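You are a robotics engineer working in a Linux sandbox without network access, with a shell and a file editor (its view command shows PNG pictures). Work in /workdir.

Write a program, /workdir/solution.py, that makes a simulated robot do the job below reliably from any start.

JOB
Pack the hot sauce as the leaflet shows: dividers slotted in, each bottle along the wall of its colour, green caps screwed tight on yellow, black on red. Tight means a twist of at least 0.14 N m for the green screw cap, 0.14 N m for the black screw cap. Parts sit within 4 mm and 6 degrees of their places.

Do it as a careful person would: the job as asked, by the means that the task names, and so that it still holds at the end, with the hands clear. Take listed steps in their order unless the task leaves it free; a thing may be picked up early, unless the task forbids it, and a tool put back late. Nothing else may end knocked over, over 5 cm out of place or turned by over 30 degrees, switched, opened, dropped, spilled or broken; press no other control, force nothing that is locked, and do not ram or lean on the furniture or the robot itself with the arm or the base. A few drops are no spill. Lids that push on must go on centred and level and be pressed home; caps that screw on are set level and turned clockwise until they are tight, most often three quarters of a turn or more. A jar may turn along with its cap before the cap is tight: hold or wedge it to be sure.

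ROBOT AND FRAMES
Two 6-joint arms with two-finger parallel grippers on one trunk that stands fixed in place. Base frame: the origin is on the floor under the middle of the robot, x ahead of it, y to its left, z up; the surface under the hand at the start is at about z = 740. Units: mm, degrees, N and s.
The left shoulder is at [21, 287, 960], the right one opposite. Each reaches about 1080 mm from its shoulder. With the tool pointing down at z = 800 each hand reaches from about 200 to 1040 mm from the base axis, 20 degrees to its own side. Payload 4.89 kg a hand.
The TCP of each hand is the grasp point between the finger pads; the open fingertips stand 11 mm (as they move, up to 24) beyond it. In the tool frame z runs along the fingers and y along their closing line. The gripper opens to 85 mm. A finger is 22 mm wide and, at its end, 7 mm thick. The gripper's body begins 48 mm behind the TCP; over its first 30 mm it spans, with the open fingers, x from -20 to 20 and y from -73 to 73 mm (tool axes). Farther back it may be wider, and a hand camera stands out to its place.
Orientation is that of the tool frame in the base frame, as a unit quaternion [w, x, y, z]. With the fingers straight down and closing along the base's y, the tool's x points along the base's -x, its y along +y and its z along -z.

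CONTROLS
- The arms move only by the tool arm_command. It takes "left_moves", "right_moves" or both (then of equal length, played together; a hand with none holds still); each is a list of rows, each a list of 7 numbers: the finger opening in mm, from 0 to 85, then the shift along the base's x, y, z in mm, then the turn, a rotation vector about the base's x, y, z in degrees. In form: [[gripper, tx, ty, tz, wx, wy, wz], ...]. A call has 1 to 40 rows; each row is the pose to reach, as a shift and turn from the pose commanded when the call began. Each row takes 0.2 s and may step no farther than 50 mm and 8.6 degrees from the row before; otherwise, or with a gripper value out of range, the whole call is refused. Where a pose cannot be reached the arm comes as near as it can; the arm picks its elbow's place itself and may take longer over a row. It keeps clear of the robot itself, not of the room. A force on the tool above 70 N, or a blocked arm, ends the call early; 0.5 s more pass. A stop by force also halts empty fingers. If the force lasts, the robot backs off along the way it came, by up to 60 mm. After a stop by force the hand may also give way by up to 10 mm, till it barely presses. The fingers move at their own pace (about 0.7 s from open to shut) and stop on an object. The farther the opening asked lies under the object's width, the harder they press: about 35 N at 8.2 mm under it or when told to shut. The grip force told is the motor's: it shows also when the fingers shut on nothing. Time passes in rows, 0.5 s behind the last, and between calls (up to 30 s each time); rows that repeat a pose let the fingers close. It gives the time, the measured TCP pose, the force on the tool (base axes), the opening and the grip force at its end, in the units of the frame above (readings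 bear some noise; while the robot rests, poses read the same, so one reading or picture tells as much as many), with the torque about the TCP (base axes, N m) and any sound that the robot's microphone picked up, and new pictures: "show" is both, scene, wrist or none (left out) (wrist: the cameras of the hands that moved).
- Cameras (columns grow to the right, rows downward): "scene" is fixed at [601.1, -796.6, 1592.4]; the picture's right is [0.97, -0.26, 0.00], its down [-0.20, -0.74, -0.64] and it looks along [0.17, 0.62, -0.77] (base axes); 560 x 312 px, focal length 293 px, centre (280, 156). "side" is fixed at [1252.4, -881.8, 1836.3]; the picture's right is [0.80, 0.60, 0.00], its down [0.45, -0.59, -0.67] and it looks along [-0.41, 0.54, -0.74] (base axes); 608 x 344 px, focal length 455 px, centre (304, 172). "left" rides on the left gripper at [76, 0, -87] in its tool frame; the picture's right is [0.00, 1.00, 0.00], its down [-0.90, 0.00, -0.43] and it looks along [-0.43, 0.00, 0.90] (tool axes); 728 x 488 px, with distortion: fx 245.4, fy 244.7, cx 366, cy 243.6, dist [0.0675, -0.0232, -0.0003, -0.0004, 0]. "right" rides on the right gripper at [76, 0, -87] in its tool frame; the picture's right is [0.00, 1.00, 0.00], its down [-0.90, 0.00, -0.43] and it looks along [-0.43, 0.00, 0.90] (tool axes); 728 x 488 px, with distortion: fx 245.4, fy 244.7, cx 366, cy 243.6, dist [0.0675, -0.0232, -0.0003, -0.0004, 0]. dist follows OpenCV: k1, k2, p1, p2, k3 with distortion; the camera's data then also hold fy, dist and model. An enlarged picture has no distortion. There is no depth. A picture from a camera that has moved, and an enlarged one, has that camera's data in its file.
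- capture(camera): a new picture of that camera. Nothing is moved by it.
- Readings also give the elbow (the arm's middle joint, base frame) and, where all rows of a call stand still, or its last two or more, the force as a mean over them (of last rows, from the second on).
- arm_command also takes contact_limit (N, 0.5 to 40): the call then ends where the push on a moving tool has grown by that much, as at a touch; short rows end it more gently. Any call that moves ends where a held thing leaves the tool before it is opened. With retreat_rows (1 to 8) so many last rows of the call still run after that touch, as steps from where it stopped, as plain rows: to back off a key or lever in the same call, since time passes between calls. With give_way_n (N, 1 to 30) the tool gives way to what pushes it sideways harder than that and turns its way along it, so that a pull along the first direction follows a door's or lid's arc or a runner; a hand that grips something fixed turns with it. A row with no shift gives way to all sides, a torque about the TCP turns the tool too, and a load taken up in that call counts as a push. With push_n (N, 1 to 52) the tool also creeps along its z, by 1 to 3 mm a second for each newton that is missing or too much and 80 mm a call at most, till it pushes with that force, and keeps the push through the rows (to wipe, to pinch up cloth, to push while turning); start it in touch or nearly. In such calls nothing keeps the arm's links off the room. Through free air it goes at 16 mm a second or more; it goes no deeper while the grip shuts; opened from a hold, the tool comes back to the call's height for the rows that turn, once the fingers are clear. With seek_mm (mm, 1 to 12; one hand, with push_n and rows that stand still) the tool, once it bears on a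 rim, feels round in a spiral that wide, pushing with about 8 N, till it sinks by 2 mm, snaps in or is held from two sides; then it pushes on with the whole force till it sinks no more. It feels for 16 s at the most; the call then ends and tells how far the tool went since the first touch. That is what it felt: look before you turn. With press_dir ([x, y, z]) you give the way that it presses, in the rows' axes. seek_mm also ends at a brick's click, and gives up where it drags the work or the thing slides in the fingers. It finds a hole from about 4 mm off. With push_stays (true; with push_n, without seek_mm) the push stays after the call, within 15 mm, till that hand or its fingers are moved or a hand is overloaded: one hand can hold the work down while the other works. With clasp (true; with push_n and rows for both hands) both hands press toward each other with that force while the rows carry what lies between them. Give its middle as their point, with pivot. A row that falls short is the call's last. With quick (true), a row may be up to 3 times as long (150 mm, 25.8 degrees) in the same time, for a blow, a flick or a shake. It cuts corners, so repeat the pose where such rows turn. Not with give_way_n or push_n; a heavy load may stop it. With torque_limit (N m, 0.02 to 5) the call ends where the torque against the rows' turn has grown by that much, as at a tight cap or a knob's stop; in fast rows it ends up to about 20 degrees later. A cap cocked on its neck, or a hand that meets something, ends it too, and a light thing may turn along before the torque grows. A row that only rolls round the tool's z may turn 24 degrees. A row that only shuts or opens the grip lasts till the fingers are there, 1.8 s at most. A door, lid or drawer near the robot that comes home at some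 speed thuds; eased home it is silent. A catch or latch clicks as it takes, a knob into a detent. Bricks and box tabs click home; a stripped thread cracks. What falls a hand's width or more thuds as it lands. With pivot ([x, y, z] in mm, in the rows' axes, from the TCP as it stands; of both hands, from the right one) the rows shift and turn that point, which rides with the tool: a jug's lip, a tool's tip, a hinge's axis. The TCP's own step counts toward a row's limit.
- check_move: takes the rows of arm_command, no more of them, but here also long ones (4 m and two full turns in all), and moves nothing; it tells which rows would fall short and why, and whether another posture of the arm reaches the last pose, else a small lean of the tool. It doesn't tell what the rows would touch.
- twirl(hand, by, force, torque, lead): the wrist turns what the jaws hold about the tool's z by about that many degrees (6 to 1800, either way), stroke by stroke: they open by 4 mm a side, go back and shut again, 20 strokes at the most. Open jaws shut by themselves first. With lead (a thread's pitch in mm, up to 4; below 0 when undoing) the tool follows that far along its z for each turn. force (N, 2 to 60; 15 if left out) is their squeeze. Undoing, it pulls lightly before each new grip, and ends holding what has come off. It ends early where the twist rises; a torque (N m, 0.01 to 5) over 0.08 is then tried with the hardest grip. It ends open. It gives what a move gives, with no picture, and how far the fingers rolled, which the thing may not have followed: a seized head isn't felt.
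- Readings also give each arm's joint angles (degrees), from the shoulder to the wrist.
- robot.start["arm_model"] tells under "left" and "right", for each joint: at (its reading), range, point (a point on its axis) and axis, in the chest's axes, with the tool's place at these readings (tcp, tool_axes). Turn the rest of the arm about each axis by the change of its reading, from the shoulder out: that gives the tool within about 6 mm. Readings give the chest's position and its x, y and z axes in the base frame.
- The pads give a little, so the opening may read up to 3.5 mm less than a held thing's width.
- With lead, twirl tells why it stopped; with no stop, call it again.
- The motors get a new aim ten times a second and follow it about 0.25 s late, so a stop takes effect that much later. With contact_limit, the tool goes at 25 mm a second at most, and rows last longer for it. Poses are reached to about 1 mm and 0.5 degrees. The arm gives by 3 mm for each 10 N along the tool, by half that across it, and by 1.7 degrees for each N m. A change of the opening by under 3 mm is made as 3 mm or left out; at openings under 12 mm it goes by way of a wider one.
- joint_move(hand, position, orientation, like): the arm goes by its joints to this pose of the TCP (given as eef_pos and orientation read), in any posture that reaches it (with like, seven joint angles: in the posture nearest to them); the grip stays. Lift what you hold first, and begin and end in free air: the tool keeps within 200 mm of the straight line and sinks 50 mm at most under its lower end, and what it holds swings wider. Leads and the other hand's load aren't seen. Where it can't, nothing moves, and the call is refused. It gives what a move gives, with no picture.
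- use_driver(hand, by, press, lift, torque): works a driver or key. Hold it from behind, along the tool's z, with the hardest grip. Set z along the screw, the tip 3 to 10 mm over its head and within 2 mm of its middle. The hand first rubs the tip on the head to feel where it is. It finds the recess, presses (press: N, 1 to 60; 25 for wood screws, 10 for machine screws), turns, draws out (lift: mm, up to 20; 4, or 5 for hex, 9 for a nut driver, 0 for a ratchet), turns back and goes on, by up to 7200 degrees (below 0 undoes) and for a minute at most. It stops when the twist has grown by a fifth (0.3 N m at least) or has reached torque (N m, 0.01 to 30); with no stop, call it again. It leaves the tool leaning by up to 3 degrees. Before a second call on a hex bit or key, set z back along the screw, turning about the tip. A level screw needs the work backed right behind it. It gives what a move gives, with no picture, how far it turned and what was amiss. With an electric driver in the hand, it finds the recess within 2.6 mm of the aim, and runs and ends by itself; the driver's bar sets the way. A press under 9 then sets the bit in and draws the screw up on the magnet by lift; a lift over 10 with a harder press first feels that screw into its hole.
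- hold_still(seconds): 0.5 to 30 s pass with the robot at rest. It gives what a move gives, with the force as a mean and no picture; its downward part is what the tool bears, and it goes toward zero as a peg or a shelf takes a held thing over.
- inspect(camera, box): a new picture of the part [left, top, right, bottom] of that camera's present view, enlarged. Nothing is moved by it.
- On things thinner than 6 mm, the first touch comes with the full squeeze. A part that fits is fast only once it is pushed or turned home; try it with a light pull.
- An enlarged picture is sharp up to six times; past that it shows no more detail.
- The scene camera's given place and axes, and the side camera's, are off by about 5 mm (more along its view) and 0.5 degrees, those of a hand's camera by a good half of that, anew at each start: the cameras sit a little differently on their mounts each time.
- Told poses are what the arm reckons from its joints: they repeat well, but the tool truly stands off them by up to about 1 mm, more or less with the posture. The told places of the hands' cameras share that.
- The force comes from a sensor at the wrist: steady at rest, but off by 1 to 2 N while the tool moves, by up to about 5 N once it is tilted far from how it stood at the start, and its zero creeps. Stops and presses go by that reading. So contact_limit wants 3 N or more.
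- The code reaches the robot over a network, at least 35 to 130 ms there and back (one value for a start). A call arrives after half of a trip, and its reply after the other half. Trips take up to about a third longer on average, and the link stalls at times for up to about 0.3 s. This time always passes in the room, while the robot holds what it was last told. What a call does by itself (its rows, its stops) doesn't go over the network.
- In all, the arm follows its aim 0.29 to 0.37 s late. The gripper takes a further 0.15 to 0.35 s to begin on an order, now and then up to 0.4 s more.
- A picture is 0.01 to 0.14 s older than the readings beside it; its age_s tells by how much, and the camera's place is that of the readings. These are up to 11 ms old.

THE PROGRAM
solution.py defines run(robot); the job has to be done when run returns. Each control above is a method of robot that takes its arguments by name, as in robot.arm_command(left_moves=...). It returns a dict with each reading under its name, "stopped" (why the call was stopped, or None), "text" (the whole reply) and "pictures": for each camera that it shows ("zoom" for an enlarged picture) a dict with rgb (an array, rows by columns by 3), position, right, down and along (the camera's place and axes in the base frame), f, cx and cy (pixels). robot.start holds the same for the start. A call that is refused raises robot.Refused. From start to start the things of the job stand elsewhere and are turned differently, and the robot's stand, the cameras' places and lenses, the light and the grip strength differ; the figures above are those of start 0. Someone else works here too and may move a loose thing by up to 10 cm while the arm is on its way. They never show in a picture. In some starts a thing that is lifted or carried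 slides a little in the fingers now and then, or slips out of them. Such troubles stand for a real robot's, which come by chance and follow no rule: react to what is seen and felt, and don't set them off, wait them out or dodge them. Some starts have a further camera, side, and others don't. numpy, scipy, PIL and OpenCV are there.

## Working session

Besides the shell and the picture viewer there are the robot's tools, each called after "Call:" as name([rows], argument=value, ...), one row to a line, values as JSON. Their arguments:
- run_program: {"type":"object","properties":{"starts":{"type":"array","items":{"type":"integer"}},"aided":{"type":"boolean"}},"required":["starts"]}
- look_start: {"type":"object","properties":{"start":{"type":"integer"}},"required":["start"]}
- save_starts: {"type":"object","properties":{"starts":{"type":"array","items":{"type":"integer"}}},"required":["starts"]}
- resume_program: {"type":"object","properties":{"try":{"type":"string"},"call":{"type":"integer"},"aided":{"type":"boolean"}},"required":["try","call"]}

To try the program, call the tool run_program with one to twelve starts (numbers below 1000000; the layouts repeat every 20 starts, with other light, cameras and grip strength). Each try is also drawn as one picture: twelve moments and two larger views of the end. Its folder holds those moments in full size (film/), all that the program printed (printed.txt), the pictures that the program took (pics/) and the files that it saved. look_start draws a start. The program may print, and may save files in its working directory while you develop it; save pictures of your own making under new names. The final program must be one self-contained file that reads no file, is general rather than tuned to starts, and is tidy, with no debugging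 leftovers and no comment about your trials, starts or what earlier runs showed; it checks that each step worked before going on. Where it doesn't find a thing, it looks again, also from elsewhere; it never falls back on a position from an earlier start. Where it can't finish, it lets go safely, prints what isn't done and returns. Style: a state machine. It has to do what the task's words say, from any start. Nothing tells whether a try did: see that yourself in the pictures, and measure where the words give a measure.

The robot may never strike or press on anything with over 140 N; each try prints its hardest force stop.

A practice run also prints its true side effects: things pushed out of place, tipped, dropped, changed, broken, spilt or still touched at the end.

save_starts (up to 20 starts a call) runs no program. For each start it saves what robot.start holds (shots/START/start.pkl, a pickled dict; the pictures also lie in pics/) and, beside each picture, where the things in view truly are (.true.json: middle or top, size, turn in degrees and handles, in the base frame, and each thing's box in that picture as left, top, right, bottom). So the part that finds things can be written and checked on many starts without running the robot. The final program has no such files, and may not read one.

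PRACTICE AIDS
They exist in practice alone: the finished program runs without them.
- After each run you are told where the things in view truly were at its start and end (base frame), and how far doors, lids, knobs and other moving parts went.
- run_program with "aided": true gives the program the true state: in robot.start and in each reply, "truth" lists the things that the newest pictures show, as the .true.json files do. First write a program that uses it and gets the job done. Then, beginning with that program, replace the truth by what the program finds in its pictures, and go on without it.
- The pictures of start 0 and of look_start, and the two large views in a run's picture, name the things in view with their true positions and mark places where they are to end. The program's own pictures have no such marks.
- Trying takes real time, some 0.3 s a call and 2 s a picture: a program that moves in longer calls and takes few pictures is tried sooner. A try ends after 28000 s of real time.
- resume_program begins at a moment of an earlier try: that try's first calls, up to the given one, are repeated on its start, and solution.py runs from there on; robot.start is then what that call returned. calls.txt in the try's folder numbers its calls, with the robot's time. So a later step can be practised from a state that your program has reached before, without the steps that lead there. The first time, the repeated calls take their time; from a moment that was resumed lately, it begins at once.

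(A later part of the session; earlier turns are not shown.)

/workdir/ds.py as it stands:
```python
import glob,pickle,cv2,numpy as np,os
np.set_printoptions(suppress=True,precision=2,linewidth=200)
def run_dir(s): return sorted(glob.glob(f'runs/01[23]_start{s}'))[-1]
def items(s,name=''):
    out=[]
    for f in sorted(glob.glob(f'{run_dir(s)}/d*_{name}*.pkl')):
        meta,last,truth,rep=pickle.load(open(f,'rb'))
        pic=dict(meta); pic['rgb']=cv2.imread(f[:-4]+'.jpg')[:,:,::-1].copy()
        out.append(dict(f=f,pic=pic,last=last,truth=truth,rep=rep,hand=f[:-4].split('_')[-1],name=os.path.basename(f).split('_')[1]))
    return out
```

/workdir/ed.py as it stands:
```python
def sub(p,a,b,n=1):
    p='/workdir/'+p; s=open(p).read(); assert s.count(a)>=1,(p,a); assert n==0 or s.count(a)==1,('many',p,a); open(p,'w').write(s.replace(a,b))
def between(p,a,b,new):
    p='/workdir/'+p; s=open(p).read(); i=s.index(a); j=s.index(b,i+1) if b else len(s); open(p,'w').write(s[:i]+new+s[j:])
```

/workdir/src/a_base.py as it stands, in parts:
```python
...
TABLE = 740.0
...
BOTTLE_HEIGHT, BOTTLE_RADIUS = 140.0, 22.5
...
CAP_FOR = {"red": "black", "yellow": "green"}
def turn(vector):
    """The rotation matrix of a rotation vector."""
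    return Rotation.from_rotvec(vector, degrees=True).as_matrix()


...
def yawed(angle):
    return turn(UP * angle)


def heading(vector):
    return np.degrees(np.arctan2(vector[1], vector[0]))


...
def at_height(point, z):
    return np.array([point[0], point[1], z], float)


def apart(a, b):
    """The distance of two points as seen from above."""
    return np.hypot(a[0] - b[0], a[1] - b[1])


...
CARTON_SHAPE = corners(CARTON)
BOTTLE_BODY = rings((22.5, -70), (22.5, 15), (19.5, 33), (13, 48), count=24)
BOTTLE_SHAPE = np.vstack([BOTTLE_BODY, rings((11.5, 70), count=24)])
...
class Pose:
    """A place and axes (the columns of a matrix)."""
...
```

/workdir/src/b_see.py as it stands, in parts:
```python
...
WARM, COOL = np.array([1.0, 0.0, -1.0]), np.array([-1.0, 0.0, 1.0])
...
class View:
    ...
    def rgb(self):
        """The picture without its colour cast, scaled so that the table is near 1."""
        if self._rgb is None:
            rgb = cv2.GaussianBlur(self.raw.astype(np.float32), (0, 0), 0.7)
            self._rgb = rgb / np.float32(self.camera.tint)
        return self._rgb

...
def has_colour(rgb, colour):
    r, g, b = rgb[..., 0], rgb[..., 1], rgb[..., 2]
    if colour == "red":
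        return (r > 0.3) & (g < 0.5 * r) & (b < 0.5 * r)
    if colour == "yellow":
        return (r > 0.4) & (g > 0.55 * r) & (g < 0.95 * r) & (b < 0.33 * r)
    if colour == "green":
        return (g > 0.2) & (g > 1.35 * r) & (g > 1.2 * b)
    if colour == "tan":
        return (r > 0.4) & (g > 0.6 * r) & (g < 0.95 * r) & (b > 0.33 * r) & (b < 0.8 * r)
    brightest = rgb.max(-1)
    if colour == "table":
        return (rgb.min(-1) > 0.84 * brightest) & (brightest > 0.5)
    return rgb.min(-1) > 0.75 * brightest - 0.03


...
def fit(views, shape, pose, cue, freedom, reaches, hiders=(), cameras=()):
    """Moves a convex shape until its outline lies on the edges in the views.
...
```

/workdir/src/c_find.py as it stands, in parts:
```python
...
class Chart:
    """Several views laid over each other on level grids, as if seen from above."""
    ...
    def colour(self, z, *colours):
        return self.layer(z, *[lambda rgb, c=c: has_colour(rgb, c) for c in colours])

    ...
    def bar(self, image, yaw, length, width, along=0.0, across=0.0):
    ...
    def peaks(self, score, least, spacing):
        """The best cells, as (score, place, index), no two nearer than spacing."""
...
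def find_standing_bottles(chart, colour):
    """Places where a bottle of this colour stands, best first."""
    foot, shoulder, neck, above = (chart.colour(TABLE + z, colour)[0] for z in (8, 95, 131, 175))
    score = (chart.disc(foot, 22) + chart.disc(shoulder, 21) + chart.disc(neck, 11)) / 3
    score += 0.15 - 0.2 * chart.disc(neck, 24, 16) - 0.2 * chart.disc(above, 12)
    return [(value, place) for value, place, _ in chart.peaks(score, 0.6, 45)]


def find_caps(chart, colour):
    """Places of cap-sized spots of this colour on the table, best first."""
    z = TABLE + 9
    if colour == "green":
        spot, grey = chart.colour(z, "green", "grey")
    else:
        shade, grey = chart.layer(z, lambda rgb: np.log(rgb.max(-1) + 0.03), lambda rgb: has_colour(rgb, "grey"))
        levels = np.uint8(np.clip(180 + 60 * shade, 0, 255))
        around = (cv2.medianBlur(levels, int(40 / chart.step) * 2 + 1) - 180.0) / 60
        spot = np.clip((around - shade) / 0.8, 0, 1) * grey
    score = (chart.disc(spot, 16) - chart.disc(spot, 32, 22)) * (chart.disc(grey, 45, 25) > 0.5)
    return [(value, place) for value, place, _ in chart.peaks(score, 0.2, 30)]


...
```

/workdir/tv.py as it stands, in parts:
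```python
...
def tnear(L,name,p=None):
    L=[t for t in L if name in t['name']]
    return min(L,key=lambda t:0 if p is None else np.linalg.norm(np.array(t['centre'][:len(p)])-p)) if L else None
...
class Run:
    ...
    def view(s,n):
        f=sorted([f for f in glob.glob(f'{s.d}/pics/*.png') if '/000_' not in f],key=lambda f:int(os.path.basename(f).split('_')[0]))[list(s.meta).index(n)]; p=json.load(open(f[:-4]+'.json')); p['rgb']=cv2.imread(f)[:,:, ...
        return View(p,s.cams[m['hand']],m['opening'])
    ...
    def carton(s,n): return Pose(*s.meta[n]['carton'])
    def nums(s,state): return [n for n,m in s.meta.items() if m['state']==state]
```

View /workdir/v/a.png

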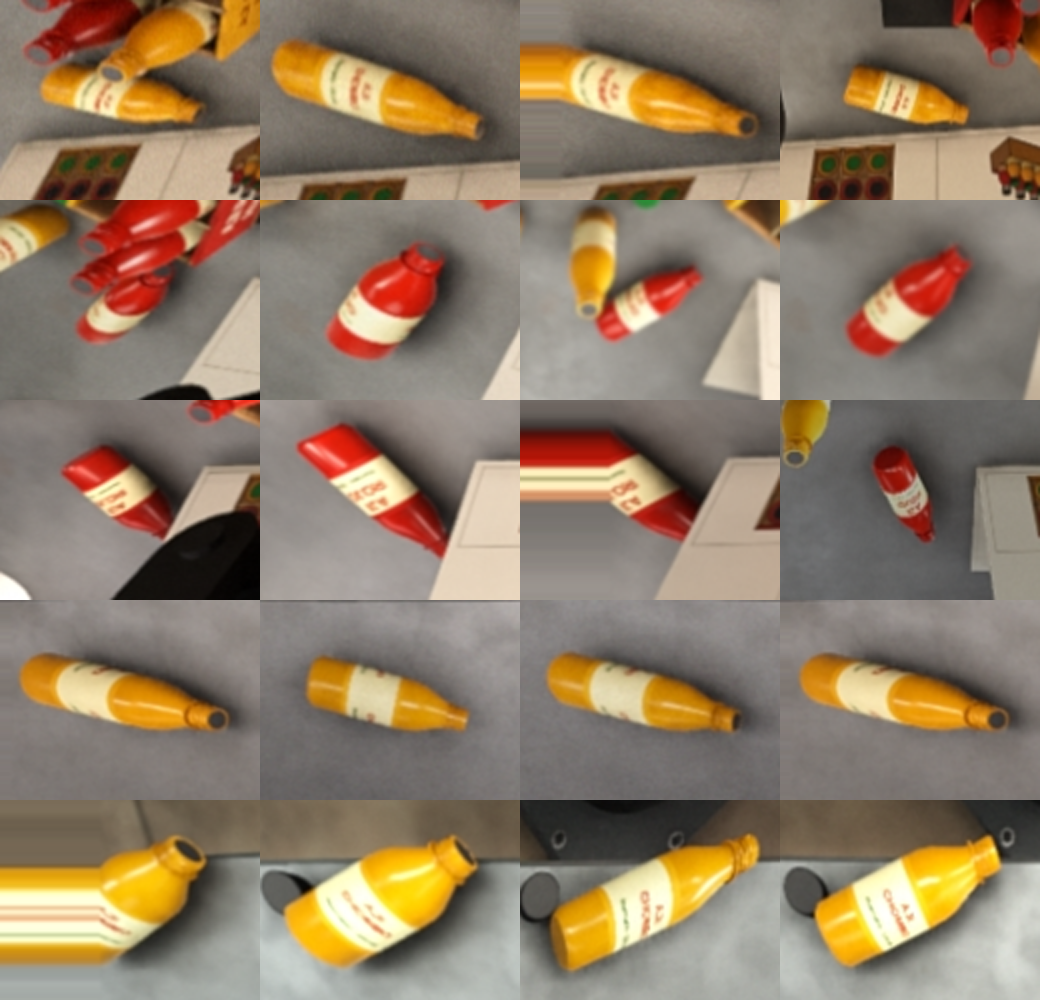

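```bash
cd /workdir && cat > e1.py <<'E'
from ed import *
sub('src/c_find.py','''def find_caps(chart''','''def find_lying_bottles(chart, colour, ground):
    """Poses of bottles of this colour that lie at this height, told by foot, label, shoulder and neck."""
    z = ground + BOTTLE_RADIUS
    glass, label = chart.colour(z, colour, "cream")
    scores = np.array([np.minimum(chart.bar(glass, yaw, 18, 30, -55), chart.bar(glass, yaw, 36, 26, 22))
                       + chart.bar(label, yaw, 26, 30, -22) + chart.bar(glass, yaw, 20, 12, 54) / 2
                       - sum(chart.bar(glass + label, yaw, 130, 6, 0, side) for side in (-36, 36)) / 2
                       for yaw in range(0, 360, 10)]) / 2.5
    return [lying(at_height(place, z), 10 * scores[:, index[0], index[1]].argmax())
            for _, place, index in chart.peaks(scores.max(0), 0.35, 45)]


def find_caps(chart''')
sub('src/b_see.py','''    brightest = rgb.max(-1)
''','''    if colour == "cream":
        return (r > 0.6) & (g > 0.85 * r) & (b > 0.5 * r) & (b < 0.88 * r)
    brightest = rgb.max(-1)
''')
open('src/a_base.py','a').write('''

def lying(place, yaw):
    """The pose of a thing on its side, with its top toward this heading."""
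    return Pose(place, yawed(yaw) @ turn((0, 90, 0)))
''')
E
python3 e1.py; cat > t23.py <<'E'
from tv import *
from multiprocessing import Pool
def one(name):
    R=Run(name); ns=R.nums('survey'); out=[]
    groups=[R.nums('get_bearings')[:8]]+[ns[k:k+8] for k in range(0,len(ns),8)][:4]
    for g in groups:
        if len(g)<8: continue
        V=[R.view(n) for n in g]; T=list({tuple(t['centre']):t for n in g for t in R.meta[n]['truth'] if 'bottle' in t['name']}.values())
        C=R.carton(ns[0]) if ns else R.carton(R.nums('approach')[0])
        hid=[C(CARTON_SHAPE)]+[Pose(t['centre'])(BOTTLE_SHAPE) for t in T if t['centre'][2]>813]
        t0=time.time(); ch=Chart(V,hiders=hid); s=f'{name} {g[0]} lying {[t["centre"] for t in T if t["tilt"]>10]}'
        for col in CAP_FOR:
            for p in find_lying_bottles(ch,col,TABLE):
                q,sh=fit(V,BOTTLE_BODY,p,WARM,(10,10,3,3,3,10),(14,8,4),hid)
                t=tnear(T,col,q.place); s+=f'\n    L {col} {sh:.2f} err {(q.place-t["centre"]).round(1)} tilt {q.tilt:.0f} true {t["tilt"]}'
            for sc,p in find_standing_bottles(ch,col):
                q,sh=fit(V,BOTTLE_BODY,Pose(at_height(p,810)),WARM,(10,10,0,0,0,0),(14,8,4),hid)
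                t=tnear(T,col,q.place)
                if t['tilt']>10 or apart(q.place,t['centre'])>6 or sh<0.55: s+=f'\n    S {col} {sc:.2f} {sh:.2f} err {(q.place-t["centre"]).round(1)} true {t["tilt"]}'
        if '\n' in s or 'lying []' not in s: out.append(s+f' {time.time()-t0:.1f}s')
    return out
if __name__=='__main__':
    cv2.setNumThreads(1)
    for o in Pool(4).map(one,[os.path.basename(d) for d in sorted(glob.glob('runs/02[12]*'))]): 
        for s in o: print(s)
E
nproc; python3 t23.py
```

```text
2
021_start11 5 lying []
    L red 0.41 err [ 14.4 -48.7 -46.4] tilt 90 true 0
    L red 0.24 err [ 30.7 -44.  -45.8] tilt 91 true 0
    L yellow 0.23 err [ 84.3 -13.8 -47.1] tilt 90 true 0
    L yellow 0.33 err [ 18.2 -46.8 -46.3] tilt 91 true 0
    L yellow 0.34 err [ 81.2 287.9 -48.7] tilt 91 true 0
    L yellow 0.21 err [ 82.7 194.5 -47.2] tilt 90 true 0
    L yellow 0.28 err [ 85.5  80.4 -46.7] tilt 90 true 0
    L yellow 0.32 err [ 25.3 -45.6 -47.1] tilt 89 true 0 14.7s
021_start11 162 lying []
    L yellow 0.34 err [ 17.7 -46.3 -46.3] tilt 91 true 0
    L yellow 0.40 err [ 81.6 287.  -48.9] tilt 91 true 0
    L yellow 0.21 err [ 85.1 -12.  -47.3] tilt 90 true 0
    L yellow 0.24 err [ 83.  195.2 -47.2] tilt 90 true 0
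    L yellow 0.27 err [ 85.3  81.2 -46.6] tilt 89 true 0
    L yellow 0.32 err [ 24.  -45.7 -46.9] tilt 90 true 0
    L yellow 0.18 err [ 78.8 -68.7 -47.7] tilt 90 true 0 14.8s
021_start11 193 lying []
    L yellow 0.31 err [ 18.6 -46.8 -46.4] tilt 90 true 0
    L yellow 0.41 err [ 82.3 287.4 -48.9] tilt 91 true 0
    L yellow 0.22 err [ 85.3 -11.2 -47.5] tilt 91 true 0
    L yellow 0.23 err [ 82.6 195.2 -47.2] tilt 90 true 0
    L yellow 0.33 err [ 24.3 -45.6 -46.6] tilt 89 true 0
    L yellow 0.28 err [ 84.9  80.4 -46.4] tilt 90 true 0
    L yellow 0.19 err [ 79.  -68.7 -47.5] tilt 90 true 0
    L yellow 0.19 err [-13.4  20.  -48.2] tilt 91 true 0 15.1s
021_start11 224 lying []
    L yellow 0.32 err [ 18.2 -46.8 -46.4] tilt 90 true 0
    L yellow 0.42 err [ 81.8 285.9 -49.2] tilt 90 true 0
    L yellow 0.20 err [ 84.6 -11.9 -47.7] tilt 90 true 0
    L yellow 0.20 err [ 83.4 198.  -46.9] tilt 90 true 0
    L yellow 0.28 err [ 85.4  80.9 -46.7] tilt 90 true 0
    L yellow 0.34 err [ 23.8 -45.8 -46.9] tilt 90 true 0
    L yellow 0.18 err [ 79.1 -68.8 -48.1] tilt 89 true 0
    L yellow 0.19 err [-12.6  19.8 -48.3] tilt 91 true 0 14.1s
021_start11 255 lying []
    L yellow 0.30 err [ 21.5 -43.9 -45.1] tilt 90 true 0
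    L yellow 0.40 err [ 81.5 286.9 -48.8] tilt 91 true 0
    L yellow 0.22 err [ 84.2 -11.3 -47.6] tilt 90 true 0
    L yellow 0.23 err [ 82.8 196.5 -47.3] tilt 90 true 0
    L yellow 0.34 err [ 23.9 -45.8 -46.7] tilt 89 true 0
    L yellow 0.20 err [ 78.7 -68.  -47.8] tilt 90 true 0
    L yellow 0.28 err [ 85.2  81.4 -46.4] tilt 89 true 0
    L yellow 0.18 err [-11.8  19.5 -48.5] tilt 90 true 0 14.1s
021_start5 5 lying []
    L red 0.39 err [  5.9 -50.8 -46.4] tilt 90 true 0
    L red 0.31 err [ 26.5 -43.5 -46.6] tilt 91 true 0
    L red 0.19 err [  4.8 -21.1 -46.9] tilt 90 true 0
    L red 0.22 err [ -0.1   0.3 -46.1] tilt 91 true 0
    L yellow 0.21 err [ 61.6 116.9 -47.2] tilt 90 true 0
    L yellow 0.34 err [ 20.7 -47.4 -46.9] tilt 89 true 0
    L yellow 0.24 err [ 15.6 -39.6 -46.5] tilt 93 true 0
    L yellow 0.27 err [143.3 199.  -46.9] tilt 90 true 0
    L yellow 0.22 err [-11.5  13.5 -47.5] tilt 90 true 0
    L yellow 0.34 err [135.8 291.  -49.7] tilt 91 true 0
    L yellow 0.34 err [154.   87.8 -45.7] tilt 90 true 0
    L yellow 0.20 err [ -0.1 -22.4 -46.5] tilt 89 true 0 15.1s
021_start5 173 lying [[818.0, -203.0, 763.0]]
    L yellow 0.83 err [ 0.7 -0.1 -2.3] tilt 90 true 90
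    L yellow 0.22 err [43.3 65.8 -0.5] tilt 90 true 90
    L yellow 0.67 err [ -9.3 -25.   -0.8] tilt 88 true 90
    L yellow 0.41 err [ 21.7 -47.7 -47.6] tilt 89 true 0
    L yellow 0.28 err [  94.7 -110.3    0.6] tilt 90 true 90
    L yellow 0.36 err [ 70.5 169.2  -3.4] tilt 90 true 90
    L yellow 0.18 err [44.4  2.5 -1.2] tilt 91 true 90
    L yellow 0.32 err [  1.1  -2.5 -45.4] tilt 89 true 0
    L yellow 0.35 err [ 90.1 -34.6   0.6] tilt 89 true 90
    L yellow 0.21 err [ 64.5 100.6 -47. ] tilt 90 true 0 15.0s
021_start5 209 lying [[818.0, -203.0, 763.0]]
    L red 0.12 err [ 222.4 -226.6  -54.6] tilt 91 true 0
    L yellow 0.84 err [ 1.   0.3 -2.6] tilt 90 true 90
    L yellow 0.21 err [42.4 65.1  0. ] tilt 90 true 90
    L yellow 0.53 err [ -9.7 -28.4  -2.2] tilt 90 true 90
    L yellow 0.28 err [  95.  -108.1   -0.4] tilt 90 true 90
    L yellow 0.41 err [ 70.1 169.   -3.2] tilt 91 true 90
    L yellow 0.31 err [32.1  3.3 -0.5] tilt 91 true 90
    L yellow 0.24 err [ 107.3 -152.8   -0.3] tilt 90 true 90
    L yellow 0.34 err [ 89.8 -35.4   0.4] tilt 89 true 90 14.9s
021_start5 228 lying [[818.0, -203.0, 763.0]]
    L yellow 0.78 err [ 0.6  0.5 -2.1] tilt 90 true 90
    L yellow 0.21 err [40.9 61.7 -2. ] tilt 91 true 90
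    L yellow 0.51 err [-12.5 -34.9  -1.7] tilt 89 true 90
    L yellow 0.19 err [  96.8 -140.2   -0. ] tilt 90 true 90
    L yellow 0.37 err [ 73.2 170.6  -1.5] tilt 90 true 90
    L yellow 0.30 err [ 90.1 -35.7  -0.4] tilt 90 true 90
    L yellow 0.24 err [39.  13.4  0.6] tilt 92 true 90 13.6s
021_start5 246 lying [[818.0, -203.0, 763.0]]
    L red 0.22 err [ 262.8 -208.7  -54.7] tilt 90 true 0
    L red 0.09 err [ 214.7 -248.   -54. ] tilt 90 true 0
    L yellow 0.83 err [ 0.7  0.1 -2.1] tilt 90 true 90
    L yellow 0.23 err [44.1 67.6  0.2] tilt 91 true 90
    L yellow 0.57 err [ -9.4 -26.   -1.5] tilt 90 true 90
    L yellow 0.32 err [  96.1 -107.4   -0.6] tilt 90 true 90
    L yellow 0.29 err [30.7  2.2 -0.3] tilt 91 true 90
    L yellow 0.42 err [ 66.  169.7  -1.5] tilt 91 true 90
    L yellow 0.27 err [ 90.  -36.1   0.1] tilt 89 true 90 14.4s
021_start7 5 lying []
    L red 0.16 err [  6.9 -33.4 -46.9] tilt 90 true 0
    L yellow 0.36 err [ 21.3 -48.7 -46.9] tilt 90 true 0
    L yellow 0.29 err [ 19.1 -47.7 -46.4] tilt 91 true 0
    L yellow 0.18 err [  0.4 -24.7 -47.7] tilt 90 true 0 14.9s
021_start8 5 lying []
    L red 0.39 err [ 54.5 -11.  -47.2] tilt 90 true 0
    L red 0.40 err [ 12.3 -48.3 -45.5] tilt 89 true 0
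    L red 0.28 err [  8.1  -8.9 -45.4] tilt 90 true 0
    L red 0.13 err [  5.8  26.6 -46.7] tilt 90 true 0
    L yellow 0.39 err [ 20.9 -45.1 -45.9] tilt 90 true 0
    L yellow 0.23 err [  6.1 -30.4 -47.1] tilt 90 true 0
    L yellow 0.40 err [ 16.2 -48.8 -47.4] tilt 89 true 0 14.4s
021_start8 74 lying []
    L red 0.37 err [ 53.6 -10.8 -47.1] tilt 90 true 0
    L red 0.39 err [ 12.  -48.3 -45.9] tilt 90 true 0
    L red 0.15 err [ -5.5   4.8 -46.9] tilt 91 true 0
    L red 0.11 err [  6.   21.2 -47. ] tilt 90 true 0
    L yellow 0.37 err [ 20.9 -46.2 -46.4] tilt 90 true 0
    L yellow 0.22 err [  6.  -30.4 -47.1] tilt 90 true 0
    L yellow 0.40 err [ 15.1 -47.9 -46.7] tilt 90 true 0 15.3s
021_start8 177 lying [[877.0, -340.0, 763.0]]
    L red 0.77 err [-1.9  3.5 -0.9] tilt 90 true 90
    L red 0.57 err [ 23.6 -28.7  -1.2] tilt 90 true 90
    L yellow 0.38 err [ 10.4 -47.5 -45.8] tilt 91 true 0
    L yellow 0.38 err [ 21.5 -45.9 -46.4] tilt 90 true 0
    L yellow 0.40 err [ 16.4 -47.8 -46.7] tilt 90 true 0 14.8s
021_start8 196 lying [[877.0, -340.0, 763.0]]
    L red 0.86 err [-1.9  3.7 -0.6] tilt 89 true 90
    L red 0.63 err [ 24.6 -31.   -0.9] tilt 90 true 90
    L yellow 0.45 err [ 25.7 -42.  -45.9] tilt 91 true 0
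    L yellow 0.49 err [ 13.8 -44.8 -45.8] tilt 91 true 0
    L yellow 0.44 err [ 22.5 -44.  -46.6] tilt 91 true 0
    L yellow 0.25 err [  1.4  -0.6 -45.5] tilt 92 true 0 13.7s
021_start8 214 lying [[877.0, -340.0, 763.0]]
    L red 0.78 err [-1.6  3.3 -0.7] tilt 89 true 90
    L red 0.60 err [ 24.8 -31.   -1.1] tilt 90 true 90
    L yellow 0.31 err [ 10.4 -46.9 -45.9] tilt 91 true 0
    L yellow 0.27 err [ 23.3 -43.2 -46.1] tilt 91 true 0
    L yellow 0.36 err [ -2.2 -43.5 -47. ] tilt 91 true 0 13.8s
022_start11 5 lying []
    L red 0.38 err [ 13.3 -48.9 -46.5] tilt 91 true 0
    L red 0.27 err [ 46.2 -13.5 -45.3] tilt 92 true 0
    L yellow 0.26 err [ 84.6 -13.6 -47.1] tilt 90 true 0
    L yellow 0.32 err [ 18.2 -47.  -46.4] tilt 90 true 0
    L yellow 0.39 err [ 81.8 286.6 -48.7] tilt 91 true 0
    L yellow 0.24 err [ 82.3 194.3 -47.1] tilt 90 true 0
    L yellow 0.29 err [ 85.1  80.6 -46.5] tilt 90 true 0
    L yellow 0.29 err [ 80.5 133.6 -48.2] tilt 91 true 0 14.5s
022_start11 278 lying []
    L yellow 0.25 err [ 118.4 -319.8  -55. ] tilt 90 true 0
    L yellow 0.43 err [114.6 -25.1 -55.3] tilt 91 true 0
    L yellow 0.23 err [ 119.2 -105.5  -53.6] tilt 90 true 0
    L yellow 0.27 err [ 113.5 -207.1  -54. ] tilt 90 true 0 14.6s
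022_start11 328 lying []
    L red 0.12 err [ 142.8 -306.4  -53.8] tilt 90 true 0
    L red 0.07 err [  95.5 -285.5  -54. ] tilt 90 true 0
    L yellow 0.22 err [ 115.4 -319.9  -54.4] tilt 90 true 0
    L yellow 0.48 err [111.7 -23.3 -55.9] tilt 92 true 0
    L yellow 0.17 err [ 108.3 -119.8  -54. ] tilt 91 true 0
    L yellow 0.22 err [ 110.4 -200.4  -54. ] tilt 90 true 0 13.9s
022_start11 347 lying []
    L yellow 0.26 err [111.8 -13.4 -54.4] tilt 91 true 0
    L yellow 0.30 err [ 117.1 -304.4  -54.4] tilt 90 true 0
    L yellow 0.22 err [120.4 -95.4 -53.5] tilt 90 true 0
    L yellow 0.34 err [ 114.3 -199.2  -53.6] tilt 89 true 0 14.0s
022_start11 365 lying []
    L yellow 0.41 err [ 106.7 -180.3  -54.3] tilt 90 true 0
    L yellow 0.39 err [ 117.4 -304.   -54.2] tilt 89 true 0
    L yellow 0.35 err [ 107.  -117.4  -54.3] tilt 91 true 0 13.1s
022_start12 5 lying []
    L red 0.39 err [ 11.3 -49.5 -46.7] tilt 90 true 0
    L red 0.23 err [ -0.  -20.7 -46.1] tilt 90 true 0
    L red 0.27 err [ 14.2 -48.9 -46.6] tilt 90 true 0
    L red 0.25 err [ 37.2 -79.8 -48.9] tilt 91 true 0
    L yellow 0.22 err [ 22.9 -42.9 -46.3] tilt 91 true 0
    L yellow 0.21 err [  98.6 -243.2  -47.4] tilt 90 true 0
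    L yellow 0.29 err [  88.  -130.5  -47.9] tilt 90 true 0
    L yellow 0.24 err [ 79.7 -31.  -48.8] tilt 90 true 0
    L yellow 0.33 err [ -3.3 -49.4 -45.8] tilt 90 true 0
    L yellow 0.38 err [ 72.2  51.2 -49.9] tilt 90 true 0 14.2s
022_start12 76 lying []
    L red 0.37 err [ 11.2 -49.7 -47. ] tilt 90 true 0
    L red 0.23 err [ -0.3 -21.  -46.3] tilt 90 true 0
    L red 0.28 err [ 14.5 -48.7 -46.4] tilt 90 true 0
    L red 0.20 err [ 38.3 -81.1 -48.5] tilt 91 true 0
    L yellow 0.22 err [ 22.7 -43.1 -46.4] tilt 91 true 0
    L yellow 0.28 err [  88.6 -129.9  -48. ] tilt 90 true 0
    L yellow 0.26 err [ 78.1 -23.1 -48.4] tilt 90 true 0
    L yellow 0.35 err [ -3.9 -49.3 -45.8] tilt 90 true 0
    L yellow 0.37 err [ 72.3  51.3 -49.7] tilt 90 true 0
    L yellow 0.30 err [  98.  -227.   -46.5] tilt 89 true 0 14.4s
022_start13 5 lying []
    L red 0.44 err [ 24.5 -45.7 -47.4] tilt 89 true 0
    L red 0.26 err [ 21.  -46.1 -46.8] tilt 91 true 0
    L red 0.33 err [  6.2 -12.5 -46.1] tilt 90 true 0
    L yellow 0.34 err [238.6 193.1 -47.2] tilt 90 true 0
    L yellow 0.23 err [241.7 330.4 -47. ] tilt 90 true 0
    L yellow 0.24 err [240.8 101.7 -47.9] tilt 90 true 0
    L yellow 0.18 err [230.  422.5 -47.3] tilt 90 true 0
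    L yellow 0.27 err [ 21.1 -42.7 -46. ] tilt 91 true 0
    L yellow 0.27 err [235.6 243.2 -47.6] tilt 90 true 0 14.0s
022_start13 74 lying []
    L red 0.43 err [ 25.2 -45.5 -46.8] tilt 89 true 0
    L red 0.26 err [ 19.3 -47.  -46.5] tilt 91 true 0
    L red 0.36 err [  5.5 -10.4 -45.7] tilt 91 true 0
    L yellow 0.26 err [236.6 212.8 -47.5] tilt 90 true 0
    L yellow 0.22 err [241.5 330.5 -47. ] tilt 90 true 0
    L yellow 0.18 err [230.2 421.  -47.4] tilt 90 true 0
    L yellow 0.25 err [240.7 102.  -47.8] tilt 90 true 0
    L yellow 0.28 err [ 20.9 -42.2 -46.2] tilt 91 true 0 14.0s
022_start13 179 lying [[936.0, -347.0, 763.0]]
    L red 0.81 err [ 0.8 -1.3 -1.7] tilt 91 true 90
    L red 0.59 err [-23.1  -9.5  -1.8] tilt 90 true 90
    L yellow 0.28 err [ 19.2 -43.5 -45.8] tilt 91 true 0
    L yellow 0.39 err [231.4 398.2 -48.3] tilt 91 true 0
    L yellow 0.26 err [236.8 212.2 -47.3] tilt 90 true 0
    L yellow 0.22 err [241.7 330.6 -47. ] tilt 90 true 0
    L yellow 0.28 err [ 19.7 -45.9 -46. ] tilt 91 true 0
    L yellow 0.32 err [241.6 120.3 -47.6] tilt 90 true 0
    L yellow 0.33 err [ 11.3 -49.1 -47.3] tilt 90 true 0 15.0s
022_start13 198 lying [[936.0, -347.0, 763.0]]
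    L red 0.84 err [ 0.  -0.4 -0.8] tilt 91 true 90
    L red 0.56 err [-23.9  -9.5  -1.2] tilt 90 true 90
    L yellow 0.39 err [ 15.2 -47.3 -45.8] tilt 91 true 0
    L yellow 0.24 err [ 12.8 -23.1 -47.4] tilt 90 true 0
    L yellow 0.36 err [  8.2 -50.8 -46.3] tilt 89 true 0
    L yellow 0.29 err [241.6 119.4 -47.3] tilt 90 true 0
    L yellow 0.31 err [234.3 216.  -46.8] tilt 90 true 0
    L yellow 0.24 err [232.5 307.9 -47.1] tilt 91 true 0
    L yellow 0.41 err [230.1 398.4 -49.1] tilt 90 true 0 14.1s
022_start13 216 lying [[936.0, -347.0, 763.0]]
    L red 0.83 err [-0.1 -0.6 -1.6] tilt 90 true 90
    L red 0.59 err [-22.2  -8.6  -2. ] tilt 90 true 90
    L yellow 0.25 err [ 18.8 -47.6 -46.7] tilt 90 true 0
    L yellow 0.31 err [241.5 194.4 -47. ] tilt 90 true 0
    L yellow 0.26 err [235.6 304.9 -47.5] tilt 90 true 0
    L yellow 0.33 err [233.5 396.7 -49.4] tilt 90 true 0
    L yellow 0.27 err [242.  119.1 -47.9] tilt 90 true 0
    L yellow 0.28 err [237.4 244.5 -48.5] tilt 90 true 0 11.2s
022_start14 5 lying []
    L red 0.43 err [  9.2 -47.  -45.8] tilt 91 true 0
    L red 0.31 err [ 25.3 -42.4 -46.9] tilt 91 true 0
    L yellow 0.33 err [-16.3  39.6 -46.1] tilt 89 true 0
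    L yellow 0.30 err [ 18.3 -45.7 -46. ] tilt 90 true 0
    L yellow 0.22 err [303.8 246.6 -47.5] tilt 90 true 0
    L yellow 0.18 err [  0.3  -0.7 -46.4] tilt 91 true 0
    L yellow 0.24 err [ 13.9 -37.1 -47.9] tilt 90 true 0
    L yellow 0.23 err [-11.3  21.2 -46.6] tilt 91 true 0 14.0s
022_start15 5 lying []
    L red 0.19 err [ -1.8 -36.2 -44.4] tilt 89 true 0
    L red 0.21 err [ -1.4  26.9 -48.2] tilt 90 true 0
    L yellow 0.19 err [ 81.2 -12.7 -48. ] tilt 90 true 0
    L yellow 0.31 err [ 98.6  87.1 -47.6] tilt 89 true 0
    L yellow 0.23 err [ 18.7 -45.7 -45.7] tilt 91 true 0
    L yellow 0.41 err [136.3 286.4 -50.1] tilt 87 true 0
    L yellow 0.26 err [120.9 196.3 -48.2] tilt 89 true 0 14.3s
022_start15 74 lying []
    L red 0.21 err [ -1.6 -37.4 -45.3] tilt 89 true 0
    L red 0.20 err [ -2.4  30.6 -47. ] tilt 90 true 0
    L yellow 0.29 err [ 81.3  -5.9 -48.4] tilt 90 true 0
    L yellow 0.31 err [ 98.7  87.2 -47.2] tilt 89 true 0
    L yellow 0.41 err [136.8 286.7 -50.8] tilt 88 true 0
    L yellow 0.26 err [120.5 196.4 -48.4] tilt 89 true 0
    L yellow 0.22 err [ 19.1 -45.8 -46. ] tilt 91 true 0 15.1s
022_start16 5 lying []
    L red 0.33 err [ 18.7 -46.8 -46.9] tilt 90 true 0
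    L red 0.14 err [  0.5 -14.7 -46.7] tilt 90 true 0
    L red 0.29 err [  4.2  -6.6 -45.3] tilt 89 true 0
    L red 0.16 err [ -3.4  31.1 -47.4] tilt 90 true 0
    L red 0.38 err [  3.5 -47.4 -46.2] tilt 91 true 0
    L yellow 0.45 err [ -9.3 -46.3 -45.9] tilt 91 true 0
    L yellow 0.20 err [103.1 285.9 -48.6] tilt 91 true 0
    L yellow 0.29 err [ 22.7 -43.9 -46.4] tilt 90 true 0
    L yellow 0.24 err [104.  192.2 -48. ] tilt 91 true 0 14.3s
022_start17 5 lying []
    L red 0.19 err [ 10.5 -25.4 -47.2] tilt 90 true 0
    L red 0.31 err [ 11.9 -50.  -46.8] tilt 90 true 0
    L yellow 0.40 err [  9.6 -49.9 -46.4] tilt 90 true 0
    L yellow 0.16 err [  2.8 -22.2 -46.5] tilt 90 true 0
    L yellow 0.16 err [  4.3  33.3 -46.7] tilt 90 true 0
    L yellow 0.26 err [ 22.1 -45.  -46.1] tilt 91 true 0
    L yellow 0.31 err [  2.1  -4.2 -45.5] tilt 91 true 0 15.2s
022_start17 91 lying []
    L red 0.17 err [ 10.  -24.4 -47.3] tilt 90 true 0
    L red 0.32 err [ 12.2 -50.4 -46.7] tilt 90 true 0
    L red 0.17 err [-12.2  12.  -47.1] tilt 90 true 0
    S red 0.75 0.54 err [-0.2  1.5  0. ] true 0
    L yellow 0.38 err [  9.1 -50.2 -46.3] tilt 90 true 0
    L yellow 0.14 err [  3.5 -27.4 -46.8] tilt 90 true 0
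    L yellow 0.17 err [  4.6  34.5 -46.9] tilt 89 true 0
    L yellow 0.28 err [ 16.6 -48.4 -46.5] tilt 91 true 0 14.1s
022_start17 144 lying []
    L red 0.30 err [ 19.8 -42.7 -45.5] tilt 92 true 0
    L red 0.35 err [  7.5 -50.  -46.1] tilt 91 true 0
    L red 0.17 err [-12.3  13.8 -47.3] tilt 90 true 0
    L yellow 0.38 err [  9.5 -49.8 -46.4] tilt 90 true 0
    L yellow 0.13 err [  2.6 -20.6 -46.7] tilt 90 true 0
    L yellow 0.19 err [  4.5  34.6 -46.9] tilt 90 true 0
    L yellow 0.27 err [  1.2   1.8 -46.1] tilt 91 true 0 10.4s
022_start17 249 lying [[534.0, -442.0, 763.0]]
    L red 0.59 err [-203.7 -384.3  -55.8] tilt 90 true 0
    L red 0.81 err [-195.  -349.5  -54.9] tilt 90 true 0
    L yellow 0.81 err [ 1.3  4.3 -1. ] tilt 90 true 90
    L yellow 0.66 err [ -8.2 -33.5  -2.1] tilt 91 true 90 6.9s
022_start17 268 lying [[534.0, -442.0, 763.0]]
    L red 0.84 err [-194.7 -350.9  -55.5] tilt 88 true 0
    L red 0.60 err [-205.8 -390.7  -54.8] tilt 89 true 0
    L yellow 0.84 err [ 1.1  2.8 -1.6] tilt 88 true 90
    L yellow 0.60 err [ -9.8 -38.   -1.1] tilt 90 true 90 6.9s
022_start18 5 lying []
    L red 0.27 err [ 10.5 -46.5 -45.8] tilt 92 true 0
    L red 0.16 err [ 12.6 -28.3 -46.9] tilt 90 true 0
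    L red 0.13 err [673.  404.2 -47.3] tilt 90 true 0
    L yellow 0.38 err [198.3 289.4 -50.6] tilt 90 true 0
    L yellow 0.25 err [214.3 201.6 -48.5] tilt 90 true 0
    L yellow 0.21 err [ 21.  -46.6 -45.9] tilt 90 true 0
    L yellow 0.26 err [ -2.  -23.4 -45.9] tilt 90 true 0
    L yellow 0.23 err [252.8  -0.6 -48.9] tilt 91 true 0
    L yellow 0.27 err [232.3 109.2 -48.8] tilt 90 true 0
    L yellow 0.22 err [ -0.5  25.9 -45.2] tilt 89 true 0 15.6s
022_start18 191 lying []
    L yellow 0.37 err [144.2  76.4 -57.3] tilt 90 true 0
    L yellow 0.25 err [160.4 -11.4 -55.7] tilt 90 true 0
    L yellow 0.37 err [ 14.8 -47.7 -45.7] tilt 90 true 0
    L yellow 0.26 err [ 178.4 -103.6  -56. ] tilt 90 true 0 13.5s
022_start18 220 lying [[379.0, -200.0, 762.0]]
    L yellow 0.73 err [-2.2  2.6  0.6] tilt 90 true 90
    L yellow 0.49 err [ 12.3 -31.5   0.9] tilt 91 true 90
    L yellow 0.24 err [160.4 -11.  -55.8] tilt 90 true 0
    L yellow 0.38 err [144.2  76.5 -57.2] tilt 90 true 0
    L yellow 0.26 err [172.5 -74.9 -56.1] tilt 90 true 0 9.5s
022_start18 239 lying [[379.0, -200.0, 762.0]]
    L red 0.12 err [488.   69.8 -54.5] tilt 90 true 0
    L red 0.21 err [457.6 438.  -54.7] tilt 90 true 0
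    L yellow 0.74 err [-2.1  3.   0.1] tilt 90 true 90
    L yellow 0.52 err [ 12.3 -32.8   1. ] tilt 91 true 90
    L yellow 0.26 err [159.5 -13.4 -55.2] tilt 90 true 0
    L yellow 0.23 err [137.4  93.7 -54.6] tilt 90 true 0
    L yellow 0.12 err [390.5   6.8 -53.7] tilt 90 true 0
    L yellow 0.14 err [417.4 105.3 -54.7] tilt 90 true 0
    L yellow 0.33 err [170.6 -74.5 -55.5] tilt 90 true 0 7.2s
022_start18 257 lying [[379.0, -200.0, 762.0]]
    L yellow 0.79 err [-1.   1.7  1.4] tilt 89 true 90
    L yellow 0.55 err [  9.3 -23.    0.8] tilt 90 true 90
    L yellow 0.39 err [145.7  75.4 -58.5] tilt 88 true 0
    L yellow 0.21 err [160.6  -3.8 -57.6] tilt 90 true 0 6.6s
022_start19 5 lying []
    L red 0.44 err [  9.8 -46.8 -45.2] tilt 92 true 0
    L red 0.19 err [ 17.4 -47.3 -45.4] tilt 91 true 0
    L red 0.31 err [-418.2  677.6  -47.6] tilt 90 true 0
    L yellow 0.32 err [ 12.   28.7 -46.1] tilt 92 true 0
    L yellow 0.31 err [-372.2  814.6  -47.6] tilt 90 true 0 14.4s
```

```bash
cd /workdir && cat > e1.py <<'E'
from ed import *
between('src/c_find.py','def find_lying_bottles','def find_caps','''def find_lying_bottles(chart, colour, ground):
    """Poses of bottles of this colour that lie at this height, told by foot, label, shoulder and neck."""
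    z = ground + BOTTLE_RADIUS
    glass, label = chart.colour(z, colour, "cream")
    scores = np.array([np.min([chart.bar(glass, yaw, 18, 30, -55), chart.bar(glass, yaw, 36, 26, 22),
                               1.3 * chart.bar(label, yaw, 26, 30, -22)], 0) + chart.bar(glass, yaw, 20, 12, 54) / 4
                       for yaw in range(0, 360, 10)])
    return [(value, lying(at_height(place, z), 10 * scores[:, index[0], index[1]].argmax()))
            for value, place, index in chart.peaks(scores.max(0), 0.4, 45)]


''')
E
python3 e1.py; cat > t23.py <<'E'
from tv import *
from multiprocessing import Pool
def one(name):
    R=Run(name); ns=R.nums('survey'); out=[]
    groups=[R.nums('get_bearings')[:8]]+[ns[k:k+8] for k in range(0,len(ns),8)][:3]
    for g in groups:
        if len(g)<8: continue
        V=[R.view(n) for n in g]; T=list({tuple(t['centre']):t for n in g for t in R.meta[n]['truth'] if 'bottle' in t['name']}.values())
        C=R.carton(ns[0]) if ns else R.carton(R.nums('approach')[0])
        hid=[C(CARTON_SHAPE)]+[Pose(t['centre'])(BOTTLE_SHAPE) for t in T if t['centre'][2]>813]
        ch=Chart(V,hiders=hid)
        for col in CAP_FOR:
            for sc,p in find_lying_bottles(ch,col,TABLE):
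                q,sh=fit(V,BOTTLE_BODY,p,WARM,(10,10,3,3,3,10),(14,8,4),hid)
                t=tnear(T,col,q.place); out.append((t['tilt']>10 and apart(q.place,t['centre'])<8,round(float(sc),2),round(float(sh),2)))
    return out
if __name__=='__main__':
    cv2.setNumThreads(1)
    O=sum(Pool(2).map(one,[os.path.basename(d) for d in sorted(glob.glob('runs/02[12]*'))]),[])
    print('true',[o[1:] for o in O if o[0]]); F=[o[1:] for o in O if not o[0]]; print(len(F),sorted(F)[-8:],sorted(F,key=lambda f:f[1])[-8:])
E
time python3 t23.py
```

```text
true [(1.08, 0.83), (1.12, 0.84), (1.05, 0.78), (0.96, 0.79), (0.95, 0.86), (1.04, 0.81), (1.01, 0.84), (1.1, 0.81), (1.05, 0.74), (1.05, 0.74)]
236 [(0.77, 0.35), (0.77, 0.39), (0.77, 0.59), (0.79, 0.21), (0.8, 0.22), (0.8, 0.55), (0.81, 0.56), (0.82, 0.45)] [(0.63, 0.52), (0.8, 0.55), (0.67, 0.56), (0.81, 0.56), (0.77, 0.59), (0.55, 0.6), (0.63, 0.62), (0.49, 0.64)]
real	1m13.725s
user	2m4.394s
sys	0m0.459s
```

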